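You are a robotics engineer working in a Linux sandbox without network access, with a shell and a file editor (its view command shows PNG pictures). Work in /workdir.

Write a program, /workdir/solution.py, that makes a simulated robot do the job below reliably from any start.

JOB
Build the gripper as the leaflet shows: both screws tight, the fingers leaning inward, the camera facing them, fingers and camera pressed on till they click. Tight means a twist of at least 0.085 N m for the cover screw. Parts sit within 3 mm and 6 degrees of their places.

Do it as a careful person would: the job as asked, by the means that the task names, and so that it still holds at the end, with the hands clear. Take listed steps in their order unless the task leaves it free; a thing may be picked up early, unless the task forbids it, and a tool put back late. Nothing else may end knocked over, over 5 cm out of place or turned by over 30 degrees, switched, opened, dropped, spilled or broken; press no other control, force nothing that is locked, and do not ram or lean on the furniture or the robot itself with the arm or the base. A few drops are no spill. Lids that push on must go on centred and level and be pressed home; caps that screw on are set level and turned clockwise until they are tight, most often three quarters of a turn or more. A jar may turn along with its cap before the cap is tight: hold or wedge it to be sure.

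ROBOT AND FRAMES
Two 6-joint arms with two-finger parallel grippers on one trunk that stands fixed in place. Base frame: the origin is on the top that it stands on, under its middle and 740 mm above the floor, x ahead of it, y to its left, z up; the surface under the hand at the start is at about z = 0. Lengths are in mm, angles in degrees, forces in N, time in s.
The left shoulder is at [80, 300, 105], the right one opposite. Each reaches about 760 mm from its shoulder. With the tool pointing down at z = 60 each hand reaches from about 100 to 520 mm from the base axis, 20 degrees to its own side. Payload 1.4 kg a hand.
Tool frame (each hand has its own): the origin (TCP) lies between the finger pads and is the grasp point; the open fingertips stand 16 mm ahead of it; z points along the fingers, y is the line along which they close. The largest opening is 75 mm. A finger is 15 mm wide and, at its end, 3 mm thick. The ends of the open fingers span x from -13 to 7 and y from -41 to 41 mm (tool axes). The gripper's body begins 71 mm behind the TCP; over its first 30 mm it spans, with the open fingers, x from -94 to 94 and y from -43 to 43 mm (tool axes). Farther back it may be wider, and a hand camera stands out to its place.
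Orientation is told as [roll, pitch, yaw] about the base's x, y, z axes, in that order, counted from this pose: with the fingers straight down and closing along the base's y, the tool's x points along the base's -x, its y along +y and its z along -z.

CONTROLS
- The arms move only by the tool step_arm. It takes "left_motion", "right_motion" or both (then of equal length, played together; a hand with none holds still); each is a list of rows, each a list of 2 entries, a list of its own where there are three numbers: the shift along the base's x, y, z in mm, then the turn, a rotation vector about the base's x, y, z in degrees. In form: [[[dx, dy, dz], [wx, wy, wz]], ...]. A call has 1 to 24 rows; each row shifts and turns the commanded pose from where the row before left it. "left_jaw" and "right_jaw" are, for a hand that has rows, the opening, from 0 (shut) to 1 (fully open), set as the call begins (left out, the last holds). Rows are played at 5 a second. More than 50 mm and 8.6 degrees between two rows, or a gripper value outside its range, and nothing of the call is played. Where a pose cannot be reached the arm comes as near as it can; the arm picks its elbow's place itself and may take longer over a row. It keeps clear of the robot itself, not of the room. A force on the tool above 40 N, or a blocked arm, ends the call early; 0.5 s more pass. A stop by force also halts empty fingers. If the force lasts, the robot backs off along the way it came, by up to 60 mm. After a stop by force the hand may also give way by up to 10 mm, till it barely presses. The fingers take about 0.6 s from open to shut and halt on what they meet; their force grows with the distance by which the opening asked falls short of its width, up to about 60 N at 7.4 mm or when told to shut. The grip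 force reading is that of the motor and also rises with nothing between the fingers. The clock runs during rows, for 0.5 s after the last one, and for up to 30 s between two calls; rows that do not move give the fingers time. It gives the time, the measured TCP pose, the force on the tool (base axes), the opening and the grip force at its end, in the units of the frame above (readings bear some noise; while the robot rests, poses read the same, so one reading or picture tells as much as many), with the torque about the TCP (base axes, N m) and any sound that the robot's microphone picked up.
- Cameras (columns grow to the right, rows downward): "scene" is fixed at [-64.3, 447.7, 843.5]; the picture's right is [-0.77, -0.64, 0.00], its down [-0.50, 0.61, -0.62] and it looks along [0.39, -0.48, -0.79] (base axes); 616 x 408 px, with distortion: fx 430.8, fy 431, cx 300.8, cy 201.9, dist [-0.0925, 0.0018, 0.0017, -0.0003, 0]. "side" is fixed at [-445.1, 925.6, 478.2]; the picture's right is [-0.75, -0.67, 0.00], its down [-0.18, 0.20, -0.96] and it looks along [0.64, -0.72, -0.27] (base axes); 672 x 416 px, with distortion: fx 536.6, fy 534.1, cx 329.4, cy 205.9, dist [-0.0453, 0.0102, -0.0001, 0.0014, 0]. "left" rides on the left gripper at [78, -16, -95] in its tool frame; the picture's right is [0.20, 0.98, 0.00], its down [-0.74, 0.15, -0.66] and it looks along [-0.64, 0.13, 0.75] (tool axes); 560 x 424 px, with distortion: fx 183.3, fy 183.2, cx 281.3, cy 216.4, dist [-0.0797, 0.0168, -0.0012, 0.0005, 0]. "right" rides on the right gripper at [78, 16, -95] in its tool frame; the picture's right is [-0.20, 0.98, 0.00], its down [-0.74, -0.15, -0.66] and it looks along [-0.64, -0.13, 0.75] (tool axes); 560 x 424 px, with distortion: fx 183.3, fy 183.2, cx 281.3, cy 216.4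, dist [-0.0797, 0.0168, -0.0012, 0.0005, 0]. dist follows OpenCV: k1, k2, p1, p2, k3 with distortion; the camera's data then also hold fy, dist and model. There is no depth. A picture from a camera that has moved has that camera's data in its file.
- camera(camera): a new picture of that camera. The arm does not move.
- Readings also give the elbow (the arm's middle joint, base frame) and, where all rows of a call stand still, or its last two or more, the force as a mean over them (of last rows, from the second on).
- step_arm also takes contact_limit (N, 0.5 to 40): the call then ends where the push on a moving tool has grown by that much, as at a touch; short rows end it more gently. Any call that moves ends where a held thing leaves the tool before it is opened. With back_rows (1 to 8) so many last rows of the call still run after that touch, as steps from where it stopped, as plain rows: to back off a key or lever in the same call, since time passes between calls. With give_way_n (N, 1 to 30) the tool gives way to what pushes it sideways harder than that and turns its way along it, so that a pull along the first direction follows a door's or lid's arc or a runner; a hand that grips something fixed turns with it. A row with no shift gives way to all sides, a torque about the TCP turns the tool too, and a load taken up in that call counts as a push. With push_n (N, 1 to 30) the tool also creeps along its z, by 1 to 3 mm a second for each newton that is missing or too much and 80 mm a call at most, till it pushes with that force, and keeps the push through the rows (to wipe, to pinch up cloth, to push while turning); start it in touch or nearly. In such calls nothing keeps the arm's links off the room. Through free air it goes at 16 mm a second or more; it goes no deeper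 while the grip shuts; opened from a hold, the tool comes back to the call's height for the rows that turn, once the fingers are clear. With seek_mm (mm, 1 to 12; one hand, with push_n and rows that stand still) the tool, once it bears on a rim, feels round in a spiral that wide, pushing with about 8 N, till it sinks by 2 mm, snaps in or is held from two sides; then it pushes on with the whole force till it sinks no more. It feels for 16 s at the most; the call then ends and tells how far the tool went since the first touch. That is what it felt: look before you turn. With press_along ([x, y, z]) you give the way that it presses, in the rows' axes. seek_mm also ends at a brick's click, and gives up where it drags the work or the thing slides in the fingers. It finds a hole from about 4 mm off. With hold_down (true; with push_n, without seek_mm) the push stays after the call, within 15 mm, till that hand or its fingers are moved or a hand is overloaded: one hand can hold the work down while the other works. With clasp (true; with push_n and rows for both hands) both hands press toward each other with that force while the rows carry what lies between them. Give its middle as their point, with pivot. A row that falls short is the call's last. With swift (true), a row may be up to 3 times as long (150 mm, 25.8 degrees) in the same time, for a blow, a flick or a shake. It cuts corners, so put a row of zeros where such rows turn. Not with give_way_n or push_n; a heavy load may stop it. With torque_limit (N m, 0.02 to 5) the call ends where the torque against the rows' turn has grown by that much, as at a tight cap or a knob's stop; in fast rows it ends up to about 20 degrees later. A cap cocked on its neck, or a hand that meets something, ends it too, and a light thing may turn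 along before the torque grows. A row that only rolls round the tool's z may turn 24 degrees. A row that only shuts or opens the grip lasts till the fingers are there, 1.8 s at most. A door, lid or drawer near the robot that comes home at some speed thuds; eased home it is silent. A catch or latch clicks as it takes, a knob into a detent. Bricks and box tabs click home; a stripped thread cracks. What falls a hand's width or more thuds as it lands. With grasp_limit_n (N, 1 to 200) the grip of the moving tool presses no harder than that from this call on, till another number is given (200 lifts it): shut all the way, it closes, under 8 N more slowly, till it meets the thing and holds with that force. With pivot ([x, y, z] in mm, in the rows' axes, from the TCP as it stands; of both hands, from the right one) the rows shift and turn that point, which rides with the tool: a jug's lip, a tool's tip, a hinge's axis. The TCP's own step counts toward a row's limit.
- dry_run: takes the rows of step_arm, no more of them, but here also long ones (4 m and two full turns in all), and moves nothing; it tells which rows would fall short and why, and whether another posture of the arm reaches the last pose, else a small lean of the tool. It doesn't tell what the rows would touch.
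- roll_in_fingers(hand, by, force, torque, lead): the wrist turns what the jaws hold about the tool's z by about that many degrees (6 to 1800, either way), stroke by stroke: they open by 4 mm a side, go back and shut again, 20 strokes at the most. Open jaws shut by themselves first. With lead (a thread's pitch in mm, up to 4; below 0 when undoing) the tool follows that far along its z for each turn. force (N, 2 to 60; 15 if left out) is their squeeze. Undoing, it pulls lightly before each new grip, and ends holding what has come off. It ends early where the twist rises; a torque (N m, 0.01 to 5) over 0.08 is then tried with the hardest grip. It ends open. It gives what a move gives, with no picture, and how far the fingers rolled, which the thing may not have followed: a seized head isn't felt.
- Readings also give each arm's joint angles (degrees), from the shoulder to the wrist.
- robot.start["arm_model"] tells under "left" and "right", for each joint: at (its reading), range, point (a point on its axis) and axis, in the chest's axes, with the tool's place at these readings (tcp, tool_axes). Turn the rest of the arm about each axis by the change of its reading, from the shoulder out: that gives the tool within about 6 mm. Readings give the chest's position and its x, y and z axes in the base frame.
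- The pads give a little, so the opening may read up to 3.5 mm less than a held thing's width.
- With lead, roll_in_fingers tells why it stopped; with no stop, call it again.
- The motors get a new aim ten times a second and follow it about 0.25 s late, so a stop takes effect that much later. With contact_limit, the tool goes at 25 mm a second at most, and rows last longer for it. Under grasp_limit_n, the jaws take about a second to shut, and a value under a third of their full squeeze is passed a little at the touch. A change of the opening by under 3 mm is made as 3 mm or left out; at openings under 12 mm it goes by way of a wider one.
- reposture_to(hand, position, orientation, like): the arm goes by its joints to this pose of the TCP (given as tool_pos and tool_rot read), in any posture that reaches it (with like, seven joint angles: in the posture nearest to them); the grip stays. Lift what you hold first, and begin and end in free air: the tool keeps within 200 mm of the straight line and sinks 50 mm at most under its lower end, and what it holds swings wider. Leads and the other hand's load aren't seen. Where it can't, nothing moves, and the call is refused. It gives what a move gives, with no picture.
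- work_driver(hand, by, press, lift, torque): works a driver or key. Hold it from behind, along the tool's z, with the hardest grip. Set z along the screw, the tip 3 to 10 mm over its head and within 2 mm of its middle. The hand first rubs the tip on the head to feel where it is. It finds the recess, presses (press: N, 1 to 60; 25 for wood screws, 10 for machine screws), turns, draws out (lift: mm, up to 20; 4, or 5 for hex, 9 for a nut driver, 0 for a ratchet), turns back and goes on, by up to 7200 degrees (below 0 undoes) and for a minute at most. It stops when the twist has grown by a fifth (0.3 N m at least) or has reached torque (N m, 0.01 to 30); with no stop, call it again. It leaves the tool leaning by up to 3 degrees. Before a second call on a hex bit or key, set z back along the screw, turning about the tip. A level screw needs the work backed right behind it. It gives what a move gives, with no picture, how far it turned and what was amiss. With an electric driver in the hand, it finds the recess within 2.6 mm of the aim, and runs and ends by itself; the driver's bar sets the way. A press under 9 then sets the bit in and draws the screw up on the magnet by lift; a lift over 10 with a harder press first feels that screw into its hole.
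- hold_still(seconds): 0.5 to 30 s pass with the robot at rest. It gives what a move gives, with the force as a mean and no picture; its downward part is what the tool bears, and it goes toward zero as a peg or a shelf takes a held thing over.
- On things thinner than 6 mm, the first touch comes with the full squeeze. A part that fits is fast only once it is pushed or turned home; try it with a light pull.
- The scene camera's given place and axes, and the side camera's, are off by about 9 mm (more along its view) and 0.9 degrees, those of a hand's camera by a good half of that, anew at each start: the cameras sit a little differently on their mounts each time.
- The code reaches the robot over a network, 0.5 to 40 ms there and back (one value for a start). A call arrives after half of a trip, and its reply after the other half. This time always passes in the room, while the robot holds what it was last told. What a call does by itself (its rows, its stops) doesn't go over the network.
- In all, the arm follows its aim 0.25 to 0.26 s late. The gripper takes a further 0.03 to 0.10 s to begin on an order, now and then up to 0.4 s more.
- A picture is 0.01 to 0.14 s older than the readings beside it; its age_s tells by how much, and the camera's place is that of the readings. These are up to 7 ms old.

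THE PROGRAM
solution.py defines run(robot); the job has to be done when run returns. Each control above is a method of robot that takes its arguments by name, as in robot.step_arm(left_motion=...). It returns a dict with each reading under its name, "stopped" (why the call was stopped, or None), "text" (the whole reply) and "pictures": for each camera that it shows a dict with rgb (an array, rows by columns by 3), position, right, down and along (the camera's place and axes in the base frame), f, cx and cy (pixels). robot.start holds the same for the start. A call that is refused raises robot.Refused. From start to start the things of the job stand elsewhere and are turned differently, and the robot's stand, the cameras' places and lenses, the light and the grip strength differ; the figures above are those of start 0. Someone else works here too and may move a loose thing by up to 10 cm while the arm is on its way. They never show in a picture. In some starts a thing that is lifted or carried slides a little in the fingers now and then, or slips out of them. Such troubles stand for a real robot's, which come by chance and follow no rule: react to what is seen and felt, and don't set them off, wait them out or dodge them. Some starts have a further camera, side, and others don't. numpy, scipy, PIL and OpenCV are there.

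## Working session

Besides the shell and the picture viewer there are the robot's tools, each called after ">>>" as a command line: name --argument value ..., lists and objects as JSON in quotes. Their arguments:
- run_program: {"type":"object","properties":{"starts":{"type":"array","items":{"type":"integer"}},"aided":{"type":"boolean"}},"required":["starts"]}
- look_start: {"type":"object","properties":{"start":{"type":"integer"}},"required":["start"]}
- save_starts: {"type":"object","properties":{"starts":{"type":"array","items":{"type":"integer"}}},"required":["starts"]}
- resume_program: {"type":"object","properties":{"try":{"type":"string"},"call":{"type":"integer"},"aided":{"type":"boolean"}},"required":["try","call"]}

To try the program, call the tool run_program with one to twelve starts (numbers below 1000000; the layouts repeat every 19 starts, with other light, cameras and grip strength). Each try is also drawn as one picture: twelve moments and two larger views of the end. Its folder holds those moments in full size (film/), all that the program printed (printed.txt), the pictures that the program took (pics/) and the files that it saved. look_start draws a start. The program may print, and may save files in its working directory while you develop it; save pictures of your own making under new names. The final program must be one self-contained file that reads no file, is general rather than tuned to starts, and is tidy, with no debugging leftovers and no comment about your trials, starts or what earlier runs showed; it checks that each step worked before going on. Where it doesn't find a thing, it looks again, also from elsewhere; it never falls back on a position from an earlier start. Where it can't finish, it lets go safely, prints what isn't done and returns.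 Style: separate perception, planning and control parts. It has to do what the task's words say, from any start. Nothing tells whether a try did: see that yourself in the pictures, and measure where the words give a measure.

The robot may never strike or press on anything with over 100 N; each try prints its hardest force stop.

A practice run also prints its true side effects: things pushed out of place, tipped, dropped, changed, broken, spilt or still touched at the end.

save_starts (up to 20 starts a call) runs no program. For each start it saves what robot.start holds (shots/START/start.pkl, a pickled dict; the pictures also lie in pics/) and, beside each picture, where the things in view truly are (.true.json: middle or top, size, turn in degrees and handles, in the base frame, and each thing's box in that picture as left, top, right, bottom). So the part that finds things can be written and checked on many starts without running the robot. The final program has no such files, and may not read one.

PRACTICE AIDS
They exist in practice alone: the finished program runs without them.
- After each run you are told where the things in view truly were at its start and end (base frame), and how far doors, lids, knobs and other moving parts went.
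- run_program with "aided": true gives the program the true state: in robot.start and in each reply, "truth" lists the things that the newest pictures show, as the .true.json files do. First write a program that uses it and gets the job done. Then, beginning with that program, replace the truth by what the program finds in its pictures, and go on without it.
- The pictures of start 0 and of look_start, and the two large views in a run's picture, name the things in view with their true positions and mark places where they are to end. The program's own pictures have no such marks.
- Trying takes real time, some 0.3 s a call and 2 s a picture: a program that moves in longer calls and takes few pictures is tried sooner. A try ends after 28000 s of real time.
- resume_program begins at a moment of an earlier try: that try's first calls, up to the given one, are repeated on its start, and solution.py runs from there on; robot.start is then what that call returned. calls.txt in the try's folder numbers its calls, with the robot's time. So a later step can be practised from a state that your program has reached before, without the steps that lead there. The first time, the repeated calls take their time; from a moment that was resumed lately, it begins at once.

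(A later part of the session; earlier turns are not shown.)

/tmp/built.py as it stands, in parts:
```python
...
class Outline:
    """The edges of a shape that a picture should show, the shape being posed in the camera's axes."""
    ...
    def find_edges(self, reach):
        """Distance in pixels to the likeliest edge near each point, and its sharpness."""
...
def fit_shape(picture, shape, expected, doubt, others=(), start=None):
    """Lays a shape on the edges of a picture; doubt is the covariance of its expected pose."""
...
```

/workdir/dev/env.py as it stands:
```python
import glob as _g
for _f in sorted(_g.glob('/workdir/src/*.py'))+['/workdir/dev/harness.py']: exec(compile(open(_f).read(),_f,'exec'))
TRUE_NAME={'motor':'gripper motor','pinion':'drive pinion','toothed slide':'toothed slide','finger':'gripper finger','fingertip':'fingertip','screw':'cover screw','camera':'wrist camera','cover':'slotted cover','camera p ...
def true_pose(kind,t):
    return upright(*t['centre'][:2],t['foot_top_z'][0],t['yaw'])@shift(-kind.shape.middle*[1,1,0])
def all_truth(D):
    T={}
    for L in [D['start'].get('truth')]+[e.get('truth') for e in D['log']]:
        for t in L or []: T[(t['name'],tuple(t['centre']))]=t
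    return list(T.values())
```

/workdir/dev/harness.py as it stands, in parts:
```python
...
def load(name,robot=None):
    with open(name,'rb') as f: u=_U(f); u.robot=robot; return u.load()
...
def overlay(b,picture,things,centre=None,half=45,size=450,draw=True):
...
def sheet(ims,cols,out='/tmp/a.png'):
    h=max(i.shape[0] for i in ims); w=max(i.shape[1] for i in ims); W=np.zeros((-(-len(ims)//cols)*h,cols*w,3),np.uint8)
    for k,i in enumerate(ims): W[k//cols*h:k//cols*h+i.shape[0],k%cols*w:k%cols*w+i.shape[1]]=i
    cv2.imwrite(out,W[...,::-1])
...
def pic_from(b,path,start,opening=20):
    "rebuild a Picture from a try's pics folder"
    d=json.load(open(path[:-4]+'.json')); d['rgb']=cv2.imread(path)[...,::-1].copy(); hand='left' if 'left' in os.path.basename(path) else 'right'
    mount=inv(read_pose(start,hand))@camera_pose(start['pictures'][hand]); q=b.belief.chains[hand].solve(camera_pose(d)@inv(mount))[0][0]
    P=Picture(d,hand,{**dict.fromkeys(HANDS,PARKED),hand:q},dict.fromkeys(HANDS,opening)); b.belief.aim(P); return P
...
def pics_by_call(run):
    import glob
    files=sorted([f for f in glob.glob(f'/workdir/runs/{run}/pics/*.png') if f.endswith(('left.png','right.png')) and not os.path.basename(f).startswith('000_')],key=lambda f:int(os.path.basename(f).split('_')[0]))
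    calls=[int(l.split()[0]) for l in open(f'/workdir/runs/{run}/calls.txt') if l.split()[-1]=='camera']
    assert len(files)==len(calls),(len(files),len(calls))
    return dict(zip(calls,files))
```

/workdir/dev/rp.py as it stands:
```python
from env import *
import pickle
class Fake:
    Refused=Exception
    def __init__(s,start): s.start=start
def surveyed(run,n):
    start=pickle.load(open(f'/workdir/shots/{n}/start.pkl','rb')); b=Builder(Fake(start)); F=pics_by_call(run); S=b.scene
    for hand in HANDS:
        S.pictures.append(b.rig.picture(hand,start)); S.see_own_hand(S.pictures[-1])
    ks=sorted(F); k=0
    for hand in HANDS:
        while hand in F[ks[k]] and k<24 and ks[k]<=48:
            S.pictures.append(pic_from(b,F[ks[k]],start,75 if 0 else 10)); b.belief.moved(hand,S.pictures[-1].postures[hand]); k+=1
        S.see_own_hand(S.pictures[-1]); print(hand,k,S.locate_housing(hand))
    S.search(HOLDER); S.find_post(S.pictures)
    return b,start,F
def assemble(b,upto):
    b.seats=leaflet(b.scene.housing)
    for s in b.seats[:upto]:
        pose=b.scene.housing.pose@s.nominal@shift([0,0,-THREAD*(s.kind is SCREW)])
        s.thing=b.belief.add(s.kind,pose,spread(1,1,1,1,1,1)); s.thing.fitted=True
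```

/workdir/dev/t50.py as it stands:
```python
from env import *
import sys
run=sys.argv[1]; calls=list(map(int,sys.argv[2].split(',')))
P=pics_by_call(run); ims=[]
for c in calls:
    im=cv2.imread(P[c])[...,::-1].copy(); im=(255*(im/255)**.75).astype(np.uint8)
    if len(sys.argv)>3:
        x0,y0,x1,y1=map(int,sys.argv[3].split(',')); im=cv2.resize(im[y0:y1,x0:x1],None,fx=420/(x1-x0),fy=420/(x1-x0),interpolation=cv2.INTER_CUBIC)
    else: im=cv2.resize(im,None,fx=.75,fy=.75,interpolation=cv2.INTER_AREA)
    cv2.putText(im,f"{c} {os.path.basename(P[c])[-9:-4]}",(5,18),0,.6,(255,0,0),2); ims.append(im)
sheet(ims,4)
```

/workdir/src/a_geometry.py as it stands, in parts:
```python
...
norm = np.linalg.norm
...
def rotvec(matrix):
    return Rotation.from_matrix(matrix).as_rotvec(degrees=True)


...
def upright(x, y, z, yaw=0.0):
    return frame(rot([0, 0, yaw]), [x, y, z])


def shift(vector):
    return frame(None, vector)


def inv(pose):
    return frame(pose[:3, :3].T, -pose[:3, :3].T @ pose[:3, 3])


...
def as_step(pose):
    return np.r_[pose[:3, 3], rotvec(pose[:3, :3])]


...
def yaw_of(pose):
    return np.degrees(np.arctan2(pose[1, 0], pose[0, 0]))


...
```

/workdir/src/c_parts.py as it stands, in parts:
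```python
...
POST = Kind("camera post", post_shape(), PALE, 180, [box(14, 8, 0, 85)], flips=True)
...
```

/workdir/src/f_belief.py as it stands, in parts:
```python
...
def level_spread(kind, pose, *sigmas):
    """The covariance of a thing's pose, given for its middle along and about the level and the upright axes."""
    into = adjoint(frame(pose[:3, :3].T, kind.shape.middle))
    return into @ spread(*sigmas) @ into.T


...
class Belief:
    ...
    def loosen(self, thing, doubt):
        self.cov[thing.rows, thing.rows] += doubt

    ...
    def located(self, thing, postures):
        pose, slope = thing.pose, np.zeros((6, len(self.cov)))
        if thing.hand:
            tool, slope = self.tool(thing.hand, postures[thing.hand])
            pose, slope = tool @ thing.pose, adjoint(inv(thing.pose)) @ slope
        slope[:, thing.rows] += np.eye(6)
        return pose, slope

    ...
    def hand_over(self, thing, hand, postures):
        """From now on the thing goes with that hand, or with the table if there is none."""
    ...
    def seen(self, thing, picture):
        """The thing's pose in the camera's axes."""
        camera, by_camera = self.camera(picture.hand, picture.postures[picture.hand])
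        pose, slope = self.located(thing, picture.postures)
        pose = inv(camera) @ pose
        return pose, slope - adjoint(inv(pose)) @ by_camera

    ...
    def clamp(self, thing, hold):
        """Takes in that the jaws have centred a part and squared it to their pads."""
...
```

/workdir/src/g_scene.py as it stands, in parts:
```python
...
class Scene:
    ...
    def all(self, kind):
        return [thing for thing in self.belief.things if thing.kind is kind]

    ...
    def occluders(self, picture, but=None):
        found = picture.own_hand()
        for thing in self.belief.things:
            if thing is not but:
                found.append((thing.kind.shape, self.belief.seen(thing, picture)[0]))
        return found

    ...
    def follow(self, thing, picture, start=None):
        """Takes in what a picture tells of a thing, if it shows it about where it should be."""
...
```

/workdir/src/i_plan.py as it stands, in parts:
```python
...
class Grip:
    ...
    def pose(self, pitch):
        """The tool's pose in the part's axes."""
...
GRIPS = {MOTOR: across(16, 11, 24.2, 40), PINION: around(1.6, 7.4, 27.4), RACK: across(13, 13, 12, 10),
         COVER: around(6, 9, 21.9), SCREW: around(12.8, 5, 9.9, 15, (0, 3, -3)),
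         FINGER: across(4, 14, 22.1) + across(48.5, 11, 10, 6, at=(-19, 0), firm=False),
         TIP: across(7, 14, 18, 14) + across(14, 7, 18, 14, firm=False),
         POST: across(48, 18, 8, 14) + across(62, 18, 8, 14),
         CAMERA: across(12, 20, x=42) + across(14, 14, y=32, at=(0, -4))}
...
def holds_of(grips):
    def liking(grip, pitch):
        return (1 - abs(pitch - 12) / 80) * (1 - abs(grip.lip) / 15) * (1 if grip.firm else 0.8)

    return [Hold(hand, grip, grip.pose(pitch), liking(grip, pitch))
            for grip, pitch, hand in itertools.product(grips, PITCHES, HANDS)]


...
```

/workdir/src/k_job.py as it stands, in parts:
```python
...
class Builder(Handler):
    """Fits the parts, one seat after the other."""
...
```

```bash
cd /workdir/dev; cat > t53.py <<'EOF'
from rp import *
start=pickle.load(open('/workdir/shots/202/start.pkl','rb')); b=Builder(Fake(start)); F=pics_by_call('045_start202')
b.scene,b.seats=load('/tmp/s202.pkl'); b.belief=b.rig.belief=b.scene.belief; S=b.scene; B=b.belief; t=S.all(POST)[0]; H=S.housing
ims=[]
def see(k,op,*things):
    P=pic_from(b,F[k],start,op); fs=[S.follow(x,P) for x in things]; return P,[f and (f.agreement,f.score) for f in fs]
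def tilt(P): return rotvec(P[:3,:3]@upright(0,0,0,yaw_of(P))[:3,:3].T)[:2]
B.loosen(t,level_spread(POST,t.pose,2,2,0,0,0,3))
for k,op in ((613,28),(616,20),(618,20),(620,22),(623,20),(626,22),(630,22),(637,22)):
    P,fs=see(k,op,H,t); log(k,fs,t.middle,yaw_of(t.pose),tilt(t.pose),np.sqrt(np.diag(B.cov[t.rows,t.rows]))); ims.append(overlay(b,P,[t],half=60))
B.hand_over(t,'left',P.postures)
holds=[h for h in holds_of(GRIPS[POST]) if h.hand=='left']; hold=min(holds,key=lambda h:norm(as_step(h.pose@t.pose))); log(hold.grip,hold.grip.base[2,3],as_step(hold.pose@t.pose))
B.clamp(t,hold); log(as_step(hold.pose@t.pose),np.sqrt(np.diag(B.cov[t.rows,t.rows])))
for k in (641,643,650,658,666,674,682,690,698,714,738,762,786):
    P,fs=see(k,6.8,*([H,t] if k>641 else [t])); R=inv(H.pose@shift([0,53,52]))@B.located(t,P.postures)[0]
    log(k,fs,as_step(hold.pose@t.pose),'foot',R[:3,3],tilt(R),np.sqrt(np.diag(B.cov[t.rows,t.rows]))); 
    if k<670: ims.append(overlay(b,P,[t,H],half=60))
sheet(ims[-8:],4)
EOF
python t53.py
```

```text
613 ((0.86,0.74),None) [514.11 -48.34 46.79] -80.62 [-0.00 0.09] [2.38 2.41 0.29 0.47 0.45 3.16]
616 (None,None) [514.11 -48.34 46.79] -80.62 [-0.00 0.09] [2.38 2.41 0.29 0.47 0.45 3.16]
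618 ((0.92,0.79),(0.85,0.34)) [515.40 -49.39 46.84] -81.82 [0.05 0.09] [1.34 1.69 0.29 0.46 0.37 1.36]
620 (None,None) [515.40 -49.39 46.84] -81.82 [0.05 0.09] [1.34 1.69 0.29 0.46 0.37 1.36]
623 (None,(0.66,0.38)) [515.80 -49.53 46.88] -81.19 [0.14 0.11] [1.32 1.44 0.28 0.42 0.35 1.07]
626 (None,None) [515.80 -49.53 46.88] -81.19 [0.14 0.11] [1.32 1.44 0.28 0.42 0.35 1.07]
630 (None,(0.69,0.61)) [515.03 -49.26 47.15] -77.26 [0.58 0.23] [1.29 1.35 0.26 0.28 0.33 0.66]
637 (None,(0.73,0.59)) [515.02 -49.27 47.20] -77.83 [0.56 0.12] [1.29 1.33 0.26 0.23 0.32 0.56]
G(0,w8,lip0) 48.00 [-0.53 0.75 0.19 0.37 0.05 0.19]
[-0.53 -0.00 0.19 -0.00 0.05 0.00] [0.95 0.28 0.43 0.20 0.60 0.20]
SLID 0.86 1.10 [-2.38 -1.61 -3.77 -3.12 -3.73 -4.43]
641 ((0.65,0.48)) [4.41 -1.23 4.63 -0.37 -4.17 5.14] foot [174.33 81.73 -11.94] [0.68 -3.98] [1.96 0.30 0.89 0.37 2.11 0.69]
643 ((0.84,0.69),(0.62,0.58)) [3.49 -1.27 5.17 -0.22 -5.32 5.30] foot [-1.25 -2.46 11.37] [-0.38 -2.11] [1.40 0.23 0.67 0.28 1.45 0.48]
650 ((0.83,0.75),(0.62,0.56)) [3.19 -1.21 5.42 0.01 -6.38 5.30] foot [-0.96 1.93 5.64] [0.48 -2.24] [1.14 0.20 0.57 0.23 1.23 0.40]
658 ((0.87,0.74),(0.62,0.53)) [3.09 -1.18 5.55 0.14 -7.07 5.32] foot [0.35 1.61 5.63] [0.59 -1.81] [0.99 0.19 0.51 0.21 1.03 0.35]
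666 ((0.85,0.75),(0.65,0.52)) [3.02 -1.19 5.62 0.15 -7.36 5.35] foot [0.26 0.07 5.64] [0.47 -1.60] [0.89 0.18 0.47 0.19 0.89 0.32]
674 ((0.63,0.65),(0.66,0.52)) [2.95 -1.19 5.69 0.20 -7.68 5.34] foot [0.13 0.20 5.36] [0.50 -1.58] [0.81 0.17 0.44 0.17 0.82 0.29]
682 ((0.64,0.62),(0.67,0.52)) [2.92 -1.20 5.74 0.22 -7.91 5.35] foot [-1.68 -0.20 5.68] [0.37 -1.24] [0.75 0.16 0.41 0.16 0.75 0.27]
690 ((0.84,0.74),(0.63,0.51)) [2.90 -1.20 5.76 0.23 -8.06 5.36] foot [-0.56 -0.95 5.53] [0.54 -1.28] [0.71 0.16 0.39 0.15 0.70 0.26]
698 ((0.63,0.60),(0.68,0.51)) [2.91 -1.21 5.79 0.24 -8.21 5.37] foot [-1.18 -0.04 5.53] [0.07 -1.12] [0.67 0.16 0.38 0.15 0.65 0.25]
714 ((0.55,0.54),(0.60,0.51)) [2.91 -1.21 5.81 0.25 -8.36 5.36] foot [-1.11 0.48 5.58] [0.64 -0.79] [0.64 0.15 0.36 0.14 0.62 0.24]
738 (None,(0.64,0.51)) [2.89 -1.21 5.84 0.28 -8.54 5.36] foot [-1.00 -0.15 4.24] [0.29 -0.49] [0.61 0.15 0.35 0.14 0.59 0.23]
762 (None,(0.68,0.51)) [2.90 -1.21 5.86 0.29 -8.69 5.36] foot [-1.74 -1.61 3.82] [-0.05 -0.58] [0.58 0.15 0.34 0.13 0.56 0.22]
786 (None,(0.66,0.52)) [2.92 -1.20 5.88 0.31 -8.80 5.35] foot [-2.07 -1.50 3.65] [-0.23 -0.33] [0.56 0.15 0.33 0.13 0.53 0.21]
```

View /tmp/a.png

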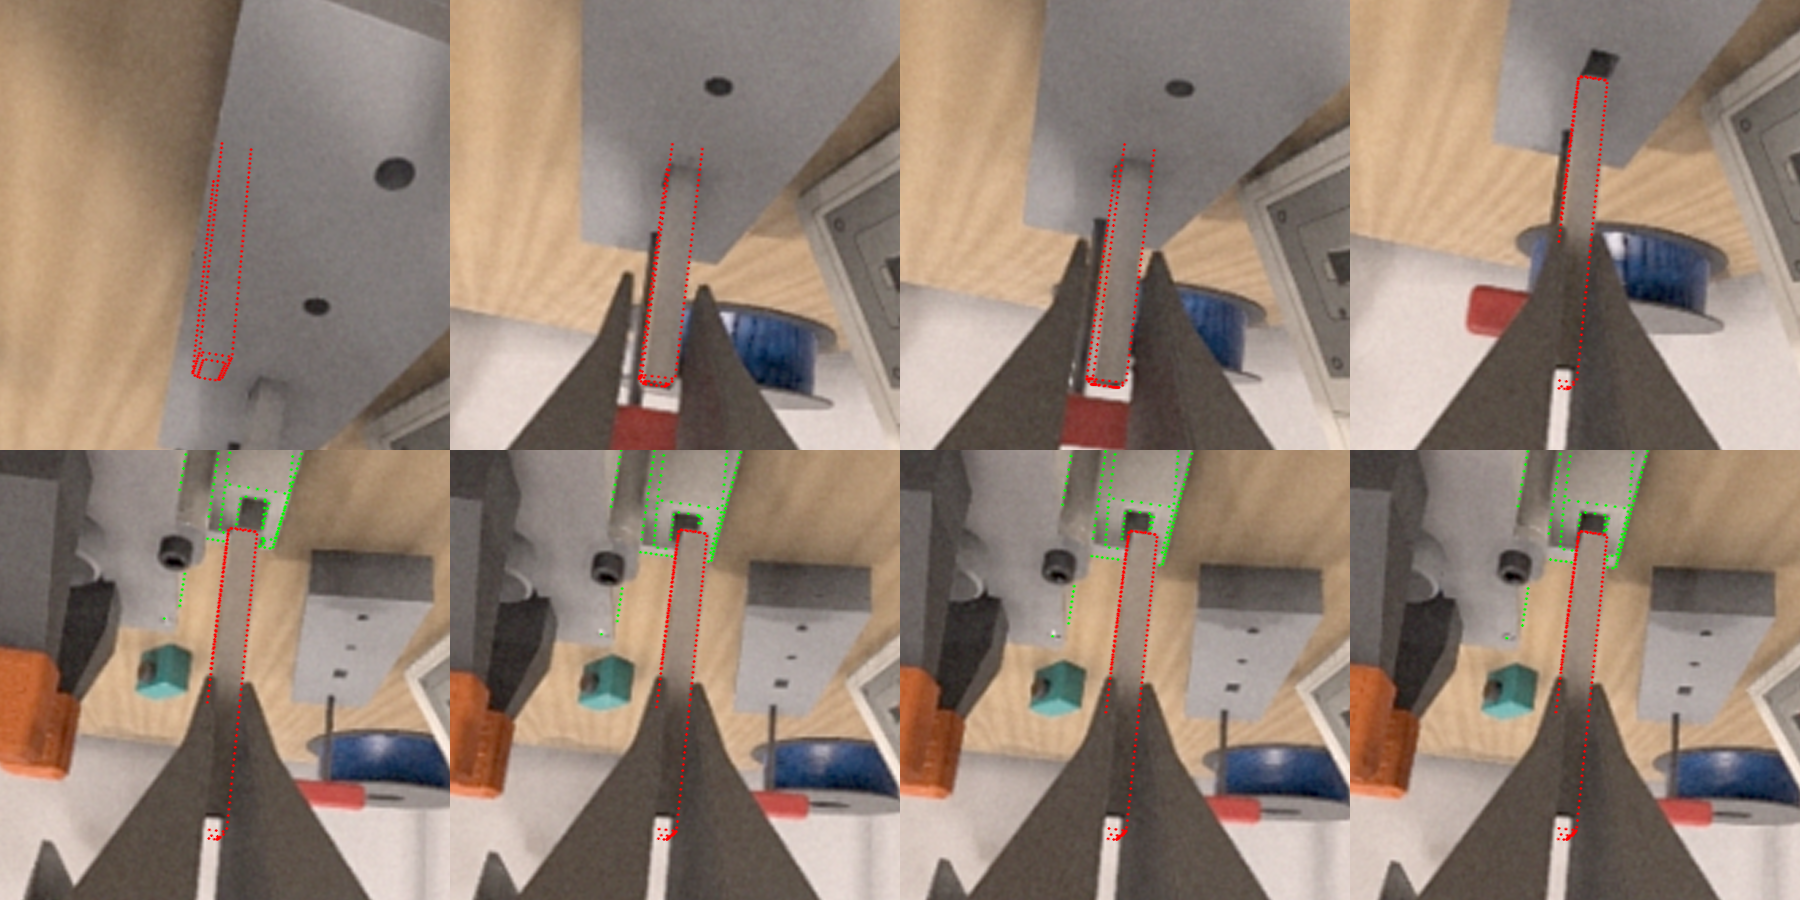

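```bash
cd /workdir/dev; cat > t54.py <<'EOF'
exec(open('t53.py').read().split('for k in (641')[0])
P=pic_from(b,F[641],start,6.8); ims=[overlay(b,P,[t],half=45,size=800)]
e,sl=B.seen(t,P); f0=fit_shape(P,POST.shape,e,sl@B.cov@sl.T,S.occluders(P,t)); log('stay',f0.agreement,f0.score,f0.bare,as_step(inv(e)@f0.pose))
o=Outline(P,POST.shape,f0.pose,S.occluders(P,t)); off,sh=o.find_edges(1.5)
for p,x,s,w,r in zip(o.point,off,sh,o.weight,o.rim): 
    if int(p[2])%6<2 or p[2]>83 or p[2]<2: log(p,x,s,w,r)
ims.append(overlay(b,P,[t],half=45,size=800,draw=False))
sheet(ims,2)
EOF
python t54.py | tail -90
```

```text
613 ((0.86,0.74),None) [514.11 -48.34 46.79] -80.62 [-0.00 0.09] [2.38 2.41 0.29 0.47 0.45 3.16]
616 (None,None) [514.11 -48.34 46.79] -80.62 [-0.00 0.09] [2.38 2.41 0.29 0.47 0.45 3.16]
618 ((0.92,0.79),(0.85,0.34)) [515.40 -49.39 46.84] -81.82 [0.05 0.09] [1.34 1.69 0.29 0.46 0.37 1.36]
620 (None,None) [515.40 -49.39 46.84] -81.82 [0.05 0.09] [1.34 1.69 0.29 0.46 0.37 1.36]
623 (None,(0.66,0.38)) [515.80 -49.53 46.88] -81.19 [0.14 0.11] [1.32 1.44 0.28 0.42 0.35 1.07]
626 (None,None) [515.80 -49.53 46.88] -81.19 [0.14 0.11] [1.32 1.44 0.28 0.42 0.35 1.07]
630 (None,(0.69,0.61)) [515.03 -49.26 47.15] -77.26 [0.58 0.23] [1.29 1.35 0.26 0.28 0.33 0.66]
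637 (None,(0.73,0.59)) [515.02 -49.27 47.20] -77.83 [0.56 0.12] [1.29 1.33 0.26 0.23 0.32 0.56]
G(0,w8,lip0) 48.00 [-0.53 0.75 0.19 0.37 0.05 0.19]
[-0.53 -0.00 0.19 -0.00 0.05 0.00] [0.95 0.28 0.43 0.20 0.60 0.20]
stay 0.56 0.31 0.64 [-1.45 -1.06 -0.20 -0.29 0.78 0.04]
[-5.80 2.10 0.00] 0.06 0.98 1.85 True
[-5.80 0.70 0.00] 0.35 0.98 1.86 True
[-5.80 -0.70 0.00] 0.22 0.98 1.86 True
[-5.80 -2.10 0.00] 0.29 0.98 1.87 True
[-6.40 3.40 0.60] 0.35 0.97 1.96 True
[-6.40 -3.40 0.60] -0.21 0.92 1.46 True
[-7.00 3.20 1.20] 0.59 0.97 0.32 False
[-7.00 1.60 1.20] 0.50 0.98 0.32 False
[-7.00 0.00 1.20] 0.78 0.98 0.32 False
[-7.00 -1.60 1.20] 0.61 0.98 0.32 False
[-7.00 -3.20 1.20] 0.79 0.94 0.32 False
[-7.00 4.00 1.95] 0.92 0.95 1.78 True
[-7.00 4.00 6.46] -0.77 0.92 1.81 True
[-7.00 4.00 7.96] -1.50 0.00 1.82 True
[-7.00 4.00 12.46] 0.38 0.05 1.86 True
[-7.00 4.00 13.97] 0.41 0.39 1.87 True
[-7.00 4.00 18.47] 0.40 0.09 1.90 True
[-7.00 4.00 19.97] 0.36 0.03 1.91 True
[-7.00 4.00 24.48] -0.10 0.10 1.94 True
[-7.00 4.00 25.98] 0.10 0.02 1.95 True
[-7.00 4.00 30.49] 0.35 0.09 1.98 True
[-7.00 4.00 31.99] 0.90 0.51 1.99 True
[-7.00 4.00 36.49] -1.25 0.96 2.03 True
[-7.00 4.00 37.99] -1.24 0.95 2.04 True
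[-7.00 4.00 42.50] -1.23 0.93 2.07 True
[-7.00 4.00 48.51] -1.07 0.92 2.11 True
[-7.00 4.00 54.51] -0.02 0.14 2.15 True
[-7.00 4.00 78.54] -1.38 0.09 2.29 True
[-7.00 4.00 83.05] 0.34 0.20 2.32 True
[-6.22 -4.00 1.20] -1.15 0.98 1.28 True
[-4.67 -4.00 1.20] -0.99 0.98 1.26 True
[-3.11 -4.00 1.20] -0.88 0.98 1.23 True
[-1.56 -4.00 1.20] -0.80 0.98 1.20 True
[0.00 -4.00 1.20] -0.71 0.98 1.18 True
[1.56 -4.00 1.20] -0.51 0.98 1.16 True
[3.11 -4.00 1.20] -0.29 0.98 1.13 True
[4.67 -4.00 1.20] -0.02 0.98 1.11 True
[6.22 -4.00 1.20] 0.04 0.94 1.09 True
[-7.00 -4.00 1.95] -0.99 0.98 1.79 False
[-7.00 -4.00 6.46] 0.58 0.97 1.83 False
[-7.00 -4.00 7.96] 1.35 0.98 1.84 False
[-7.00 -4.00 12.46] -0.10 0.48 1.87 False
[-7.00 -4.00 13.97] 0.82 0.59 1.88 False
[-7.00 -4.00 18.47] 0.18 0.31 1.91 False
[-7.00 -4.00 19.97] -0.34 0.25 1.92 False
[-7.00 -4.00 24.48] -0.13 0.19 1.96 False
[-7.00 -4.00 25.98] -1.50 0.00 1.97 False
[-7.00 -4.00 30.49] 0.01 0.24 2.00 False
[-7.00 -4.00 31.99] 0.49 0.72 2.01 False
[-7.00 -4.00 36.49] 0.30 0.63 2.04 False
[-7.00 -4.00 37.99] 0.25 0.75 2.05 False
[-7.00 -4.00 42.50] 0.32 0.80 2.08 False
[-7.00 -4.00 48.51] 0.35 0.89 2.13 False
[-7.00 -4.00 54.51] -0.62 0.76 2.17 False
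[7.00 -4.00 1.95] 0.37 0.46 1.66 True
[7.00 -4.00 6.46] -1.24 0.66 1.69 True
[7.00 -4.00 7.96] -1.08 0.28 1.70 True
[7.00 -4.00 12.46] -0.75 0.54 1.72 True
[7.00 -4.00 13.97] -0.71 0.22 1.73 True
[7.00 -4.00 18.47] 0.11 0.97 1.76 True
[7.00 -4.00 19.97] 0.24 0.98 1.77 True
[7.00 -4.00 24.48] 0.26 0.98 1.79 True
[7.00 -4.00 25.98] 0.17 0.98 1.80 True
[7.00 -4.00 30.49] 0.25 0.98 1.83 True
[7.00 -4.00 31.99] 0.06 0.99 1.84 True
[7.00 -4.00 36.49] 0.22 0.98 1.86 True
[7.00 -4.00 37.99] 0.06 0.99 1.87 True
[7.00 -4.00 42.50] 0.24 0.99 1.90 True
[-7.00 3.20 83.80] -0.68 0.19 0.36 False
[-7.00 1.60 83.80] -0.07 0.80 0.36 False
[-7.00 0.00 83.80] -0.11 0.89 0.37 False
[-6.40 3.40 84.40] -0.40 0.68 2.81 True
[-5.80 2.10 85.00] 0.13 0.98 2.10 True
[-5.80 0.70 85.00] 0.11 1.00 2.11 True
[-5.80 -0.70 85.00] 0.27 1.00 2.12 True
```

View /tmp/a.png

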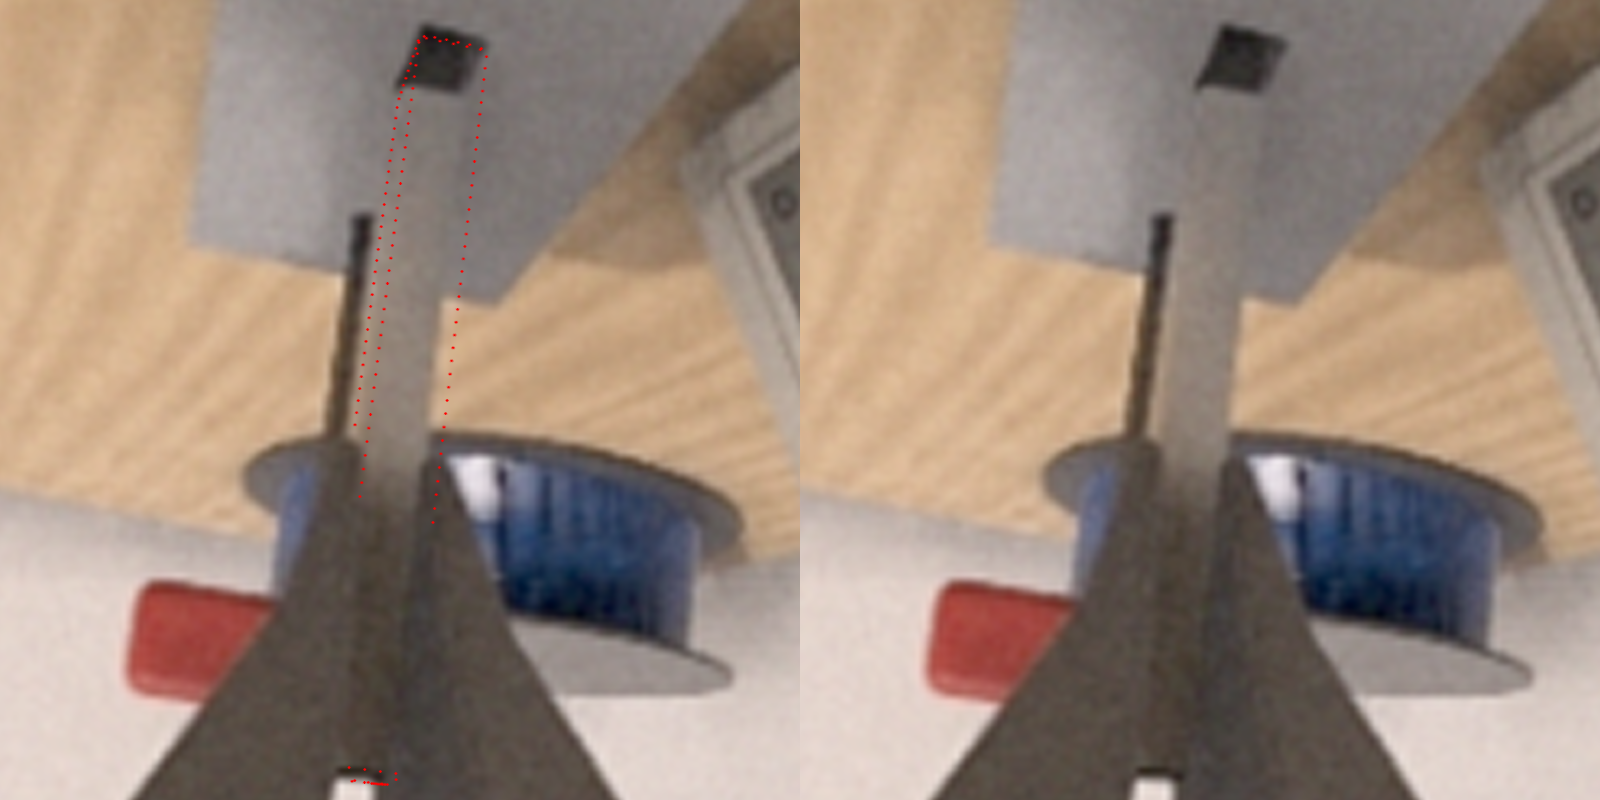

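```bash
cd /workdir/dev; python t50.py 045_start202 806,809,811,814,818,820,825,829,832,840,842,845,848,851,854,856,860,865,872,879,884,886,888,891; ls /workdir/pics | head -30; ls /workdir/start0 /workdir/start0/pics
```

```text
/workdir/start0:
pics

/workdir/start0/pics:
000_left.json
000_left.png
000_right.json
000_right.png
000_scene.json
000_scene.png
000_side.json
000_side.png
```

View /tmp/a.png

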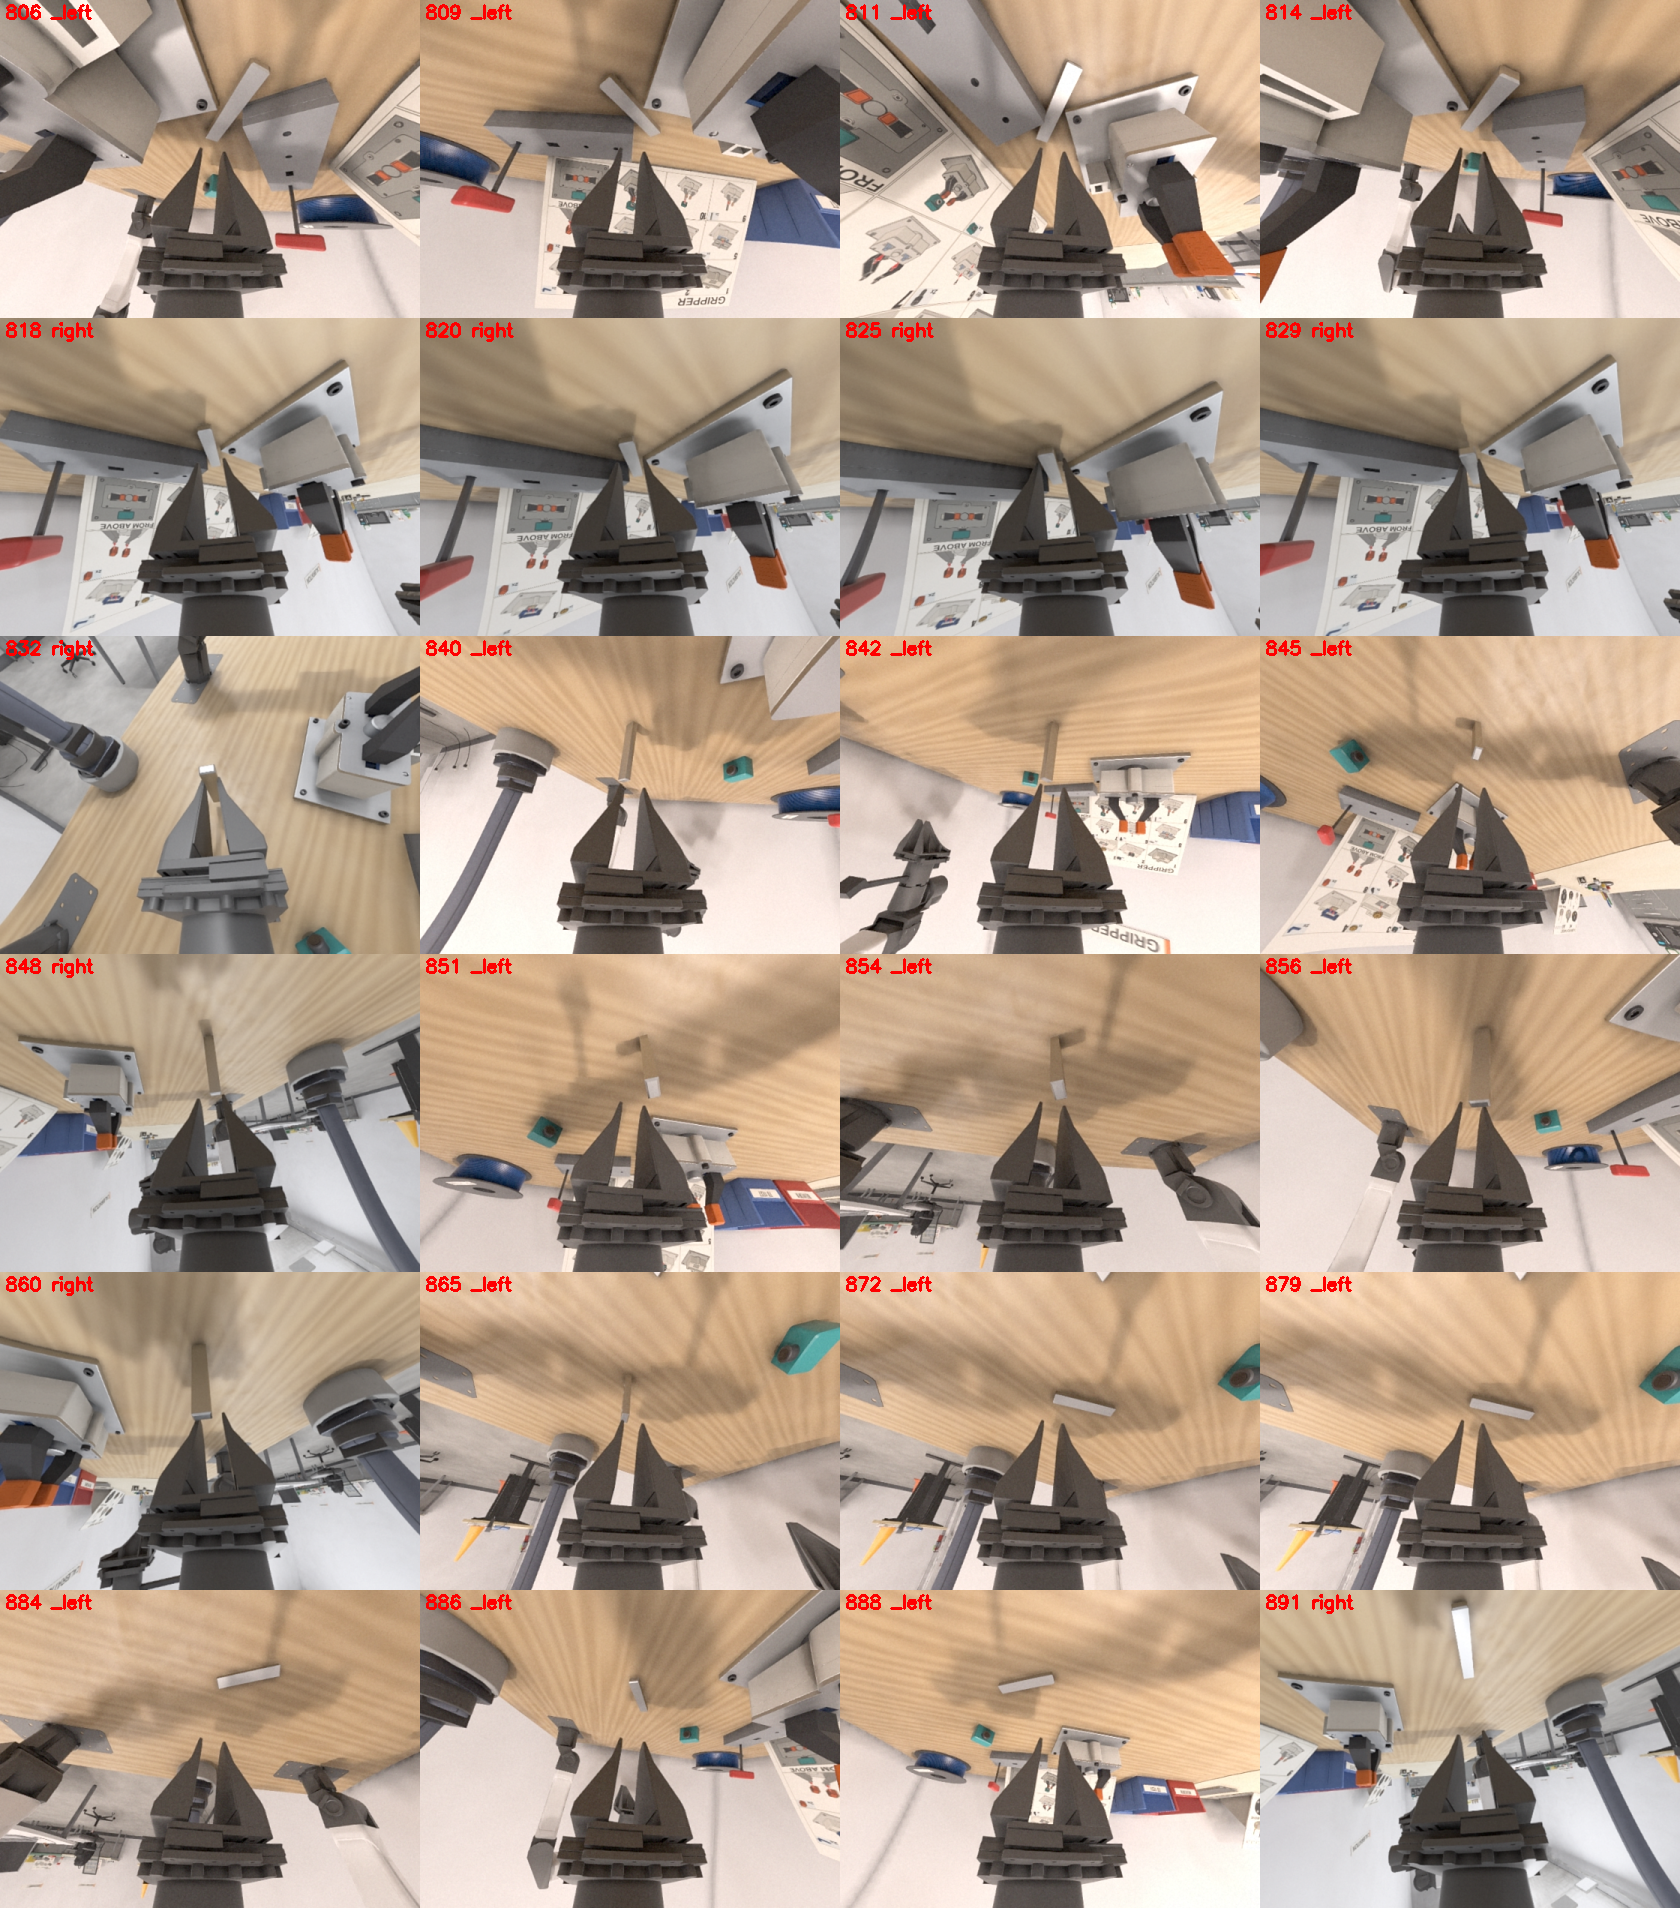

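```bash
cd /workdir/dev; cat > t55.py <<'EOF'
from env import *
P=pics_by_call('045_start202'); ims=[]
def crop(c,x,y,r=22):
    im=cv2.imread(P[c])[...,::-1]; x,y=int(x/.75),int(y/.75); im=cv2.resize(im[max(y-r,0):y+r,x-r:x+r],None,fx=9,fy=9,interpolation=cv2.INTER_CUBIC); cv2.putText(im,str(c),(5,18),0,.6,(255,0,0),2); ims.append(im)
crop(806,258,72);crop(806,214,134);crop(814,1508-1260,78);crop(814,1470-1260,124);crop(811,1070-840,70);crop(809,610-420,84);crop(832,207,770-636);crop(891,1460-1260,1610-1590);crop(860,201,1412-1272);crop(856,1480-1260,1100-954);crop(851,652-420,1088-954);crop(818,205,436-318)
sheet(ims,4)
print([k for k in P if k>890][:70])
EOF
python t55.py
```

```text
[891, 895, 898, 902, 904, 908, 910, 913, 917, 920, 926, 929, 931, 934, 938, 941, 946, 954, 956, 958, 967, 971, 973, 975, 981, 985, 989, 995, 1000, 1004, 1008, 1013, 1018, 1023, 1028, 1031, 1035, 1038, 1043, 1050, 1053, 1060, 1067, 1070, 1073, 1075, 1078, 1082, 1085, 1088, 1092, 1095, 1102, 1119, 1126, 1129, 1132, 1134, 1137, 1140, 1142, 1148, 1152, 1155, 1159, 1176, 1182, 1185, 1188, 1190]
```

View /tmp/a.png

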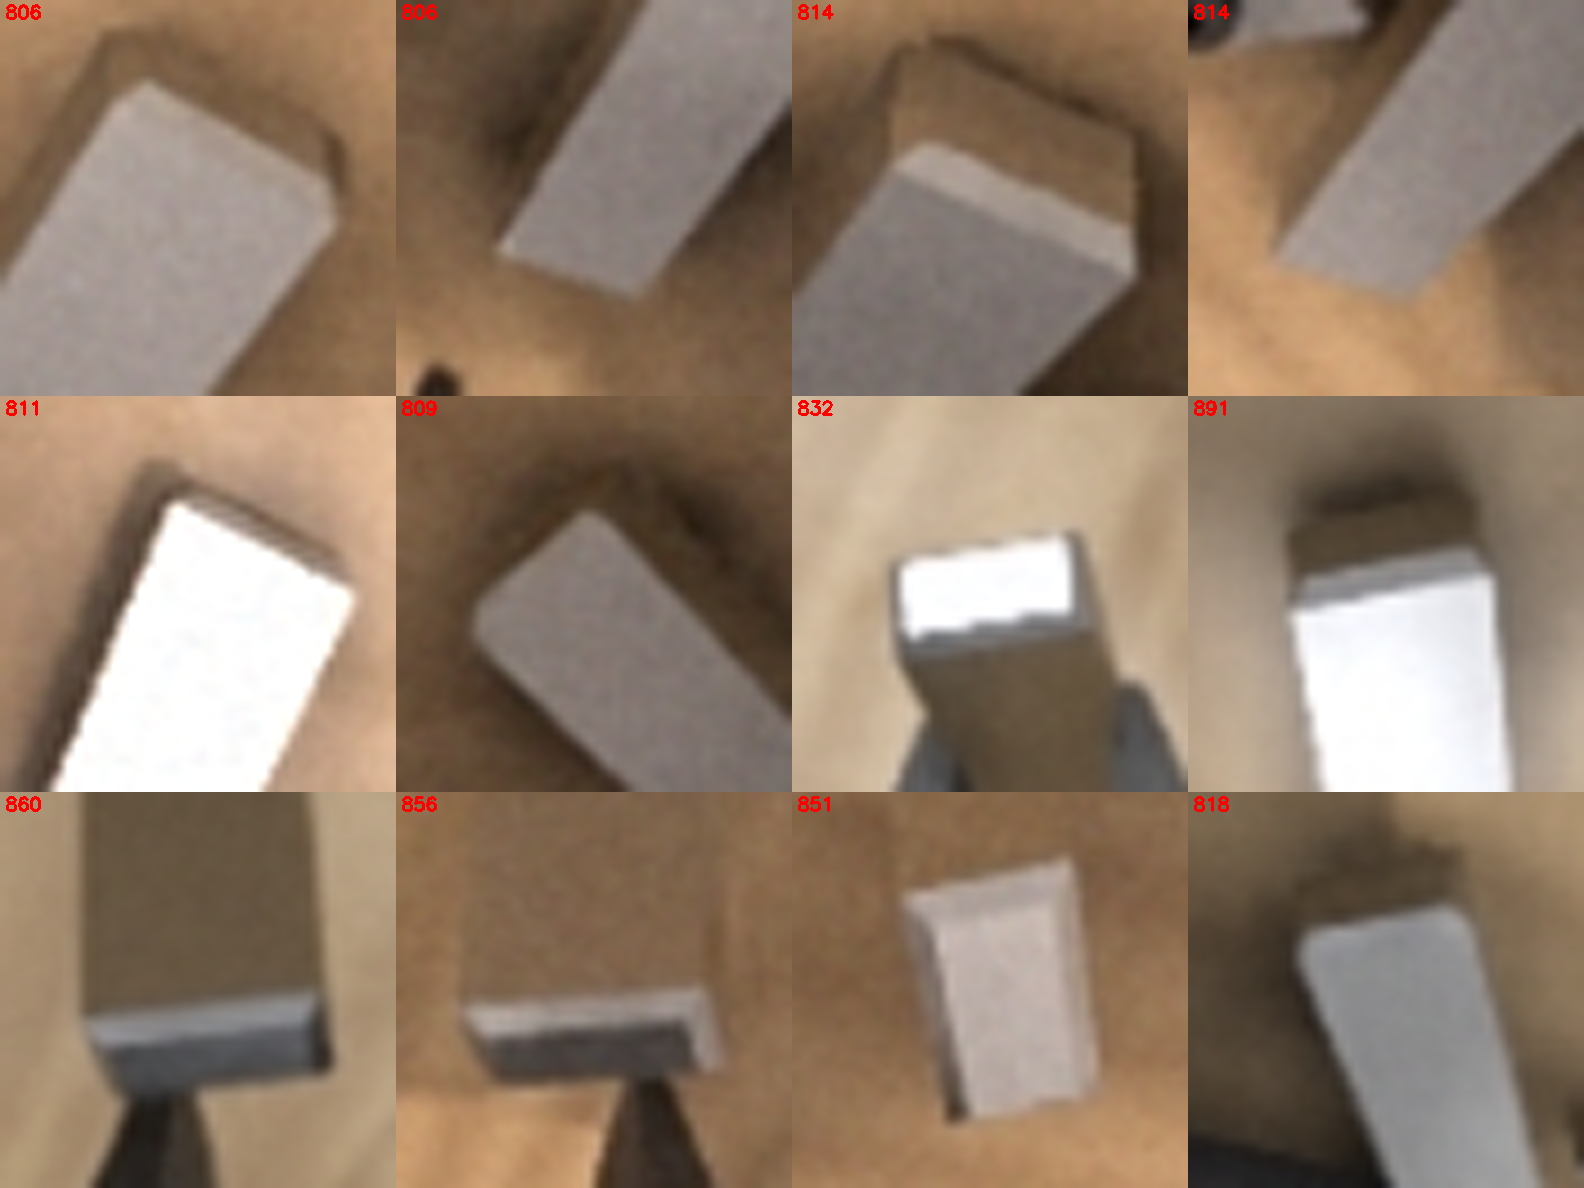

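```bash
cd /workdir/dev; python t50.py 045_start202 1004,1008,1013,1018,1023,1028,1031,1035,1038,1043,1050,1053,1060,1067,1070,1073,1075,1078,1082,1085,1088,1092,1095,1102,1119,1126,1129,1132; sed -n 1100,1125p ../runs/045_start202/calls.txt | tr '\n' ';'
```

```text
1100 1820.6 s step_arm;1101 1821.3 s step_arm;1102 1821.3 s camera;1103 1824.2 s step_arm;1104 1826.4 s step_arm;1105 1828.1 s step_arm;1106 1830.0 s step_arm;1107 1831.9 s step_arm;1108 1833.8 s step_arm;1109 1835.7 s step_arm;1110 1837.7 s step_arm;1111 1839.6 s step_arm;1112 1841.5 s step_arm;1113 1844.4 s step_arm;1114 1845.3 s step_arm;1115 1847.5 s step_arm;1116 1849.6 s step_arm;1117 1855.2 s step_arm;1118 1857.1 s step_arm;1119 1857.1 s camera;1120 1858.6 s step_arm;1121 1859.3 s step_arm;1122 1861.8 s step_arm;1123 1862.7 s step_arm;1124 1864.0 s step_arm;1125 1866.1 s step_arm;
```

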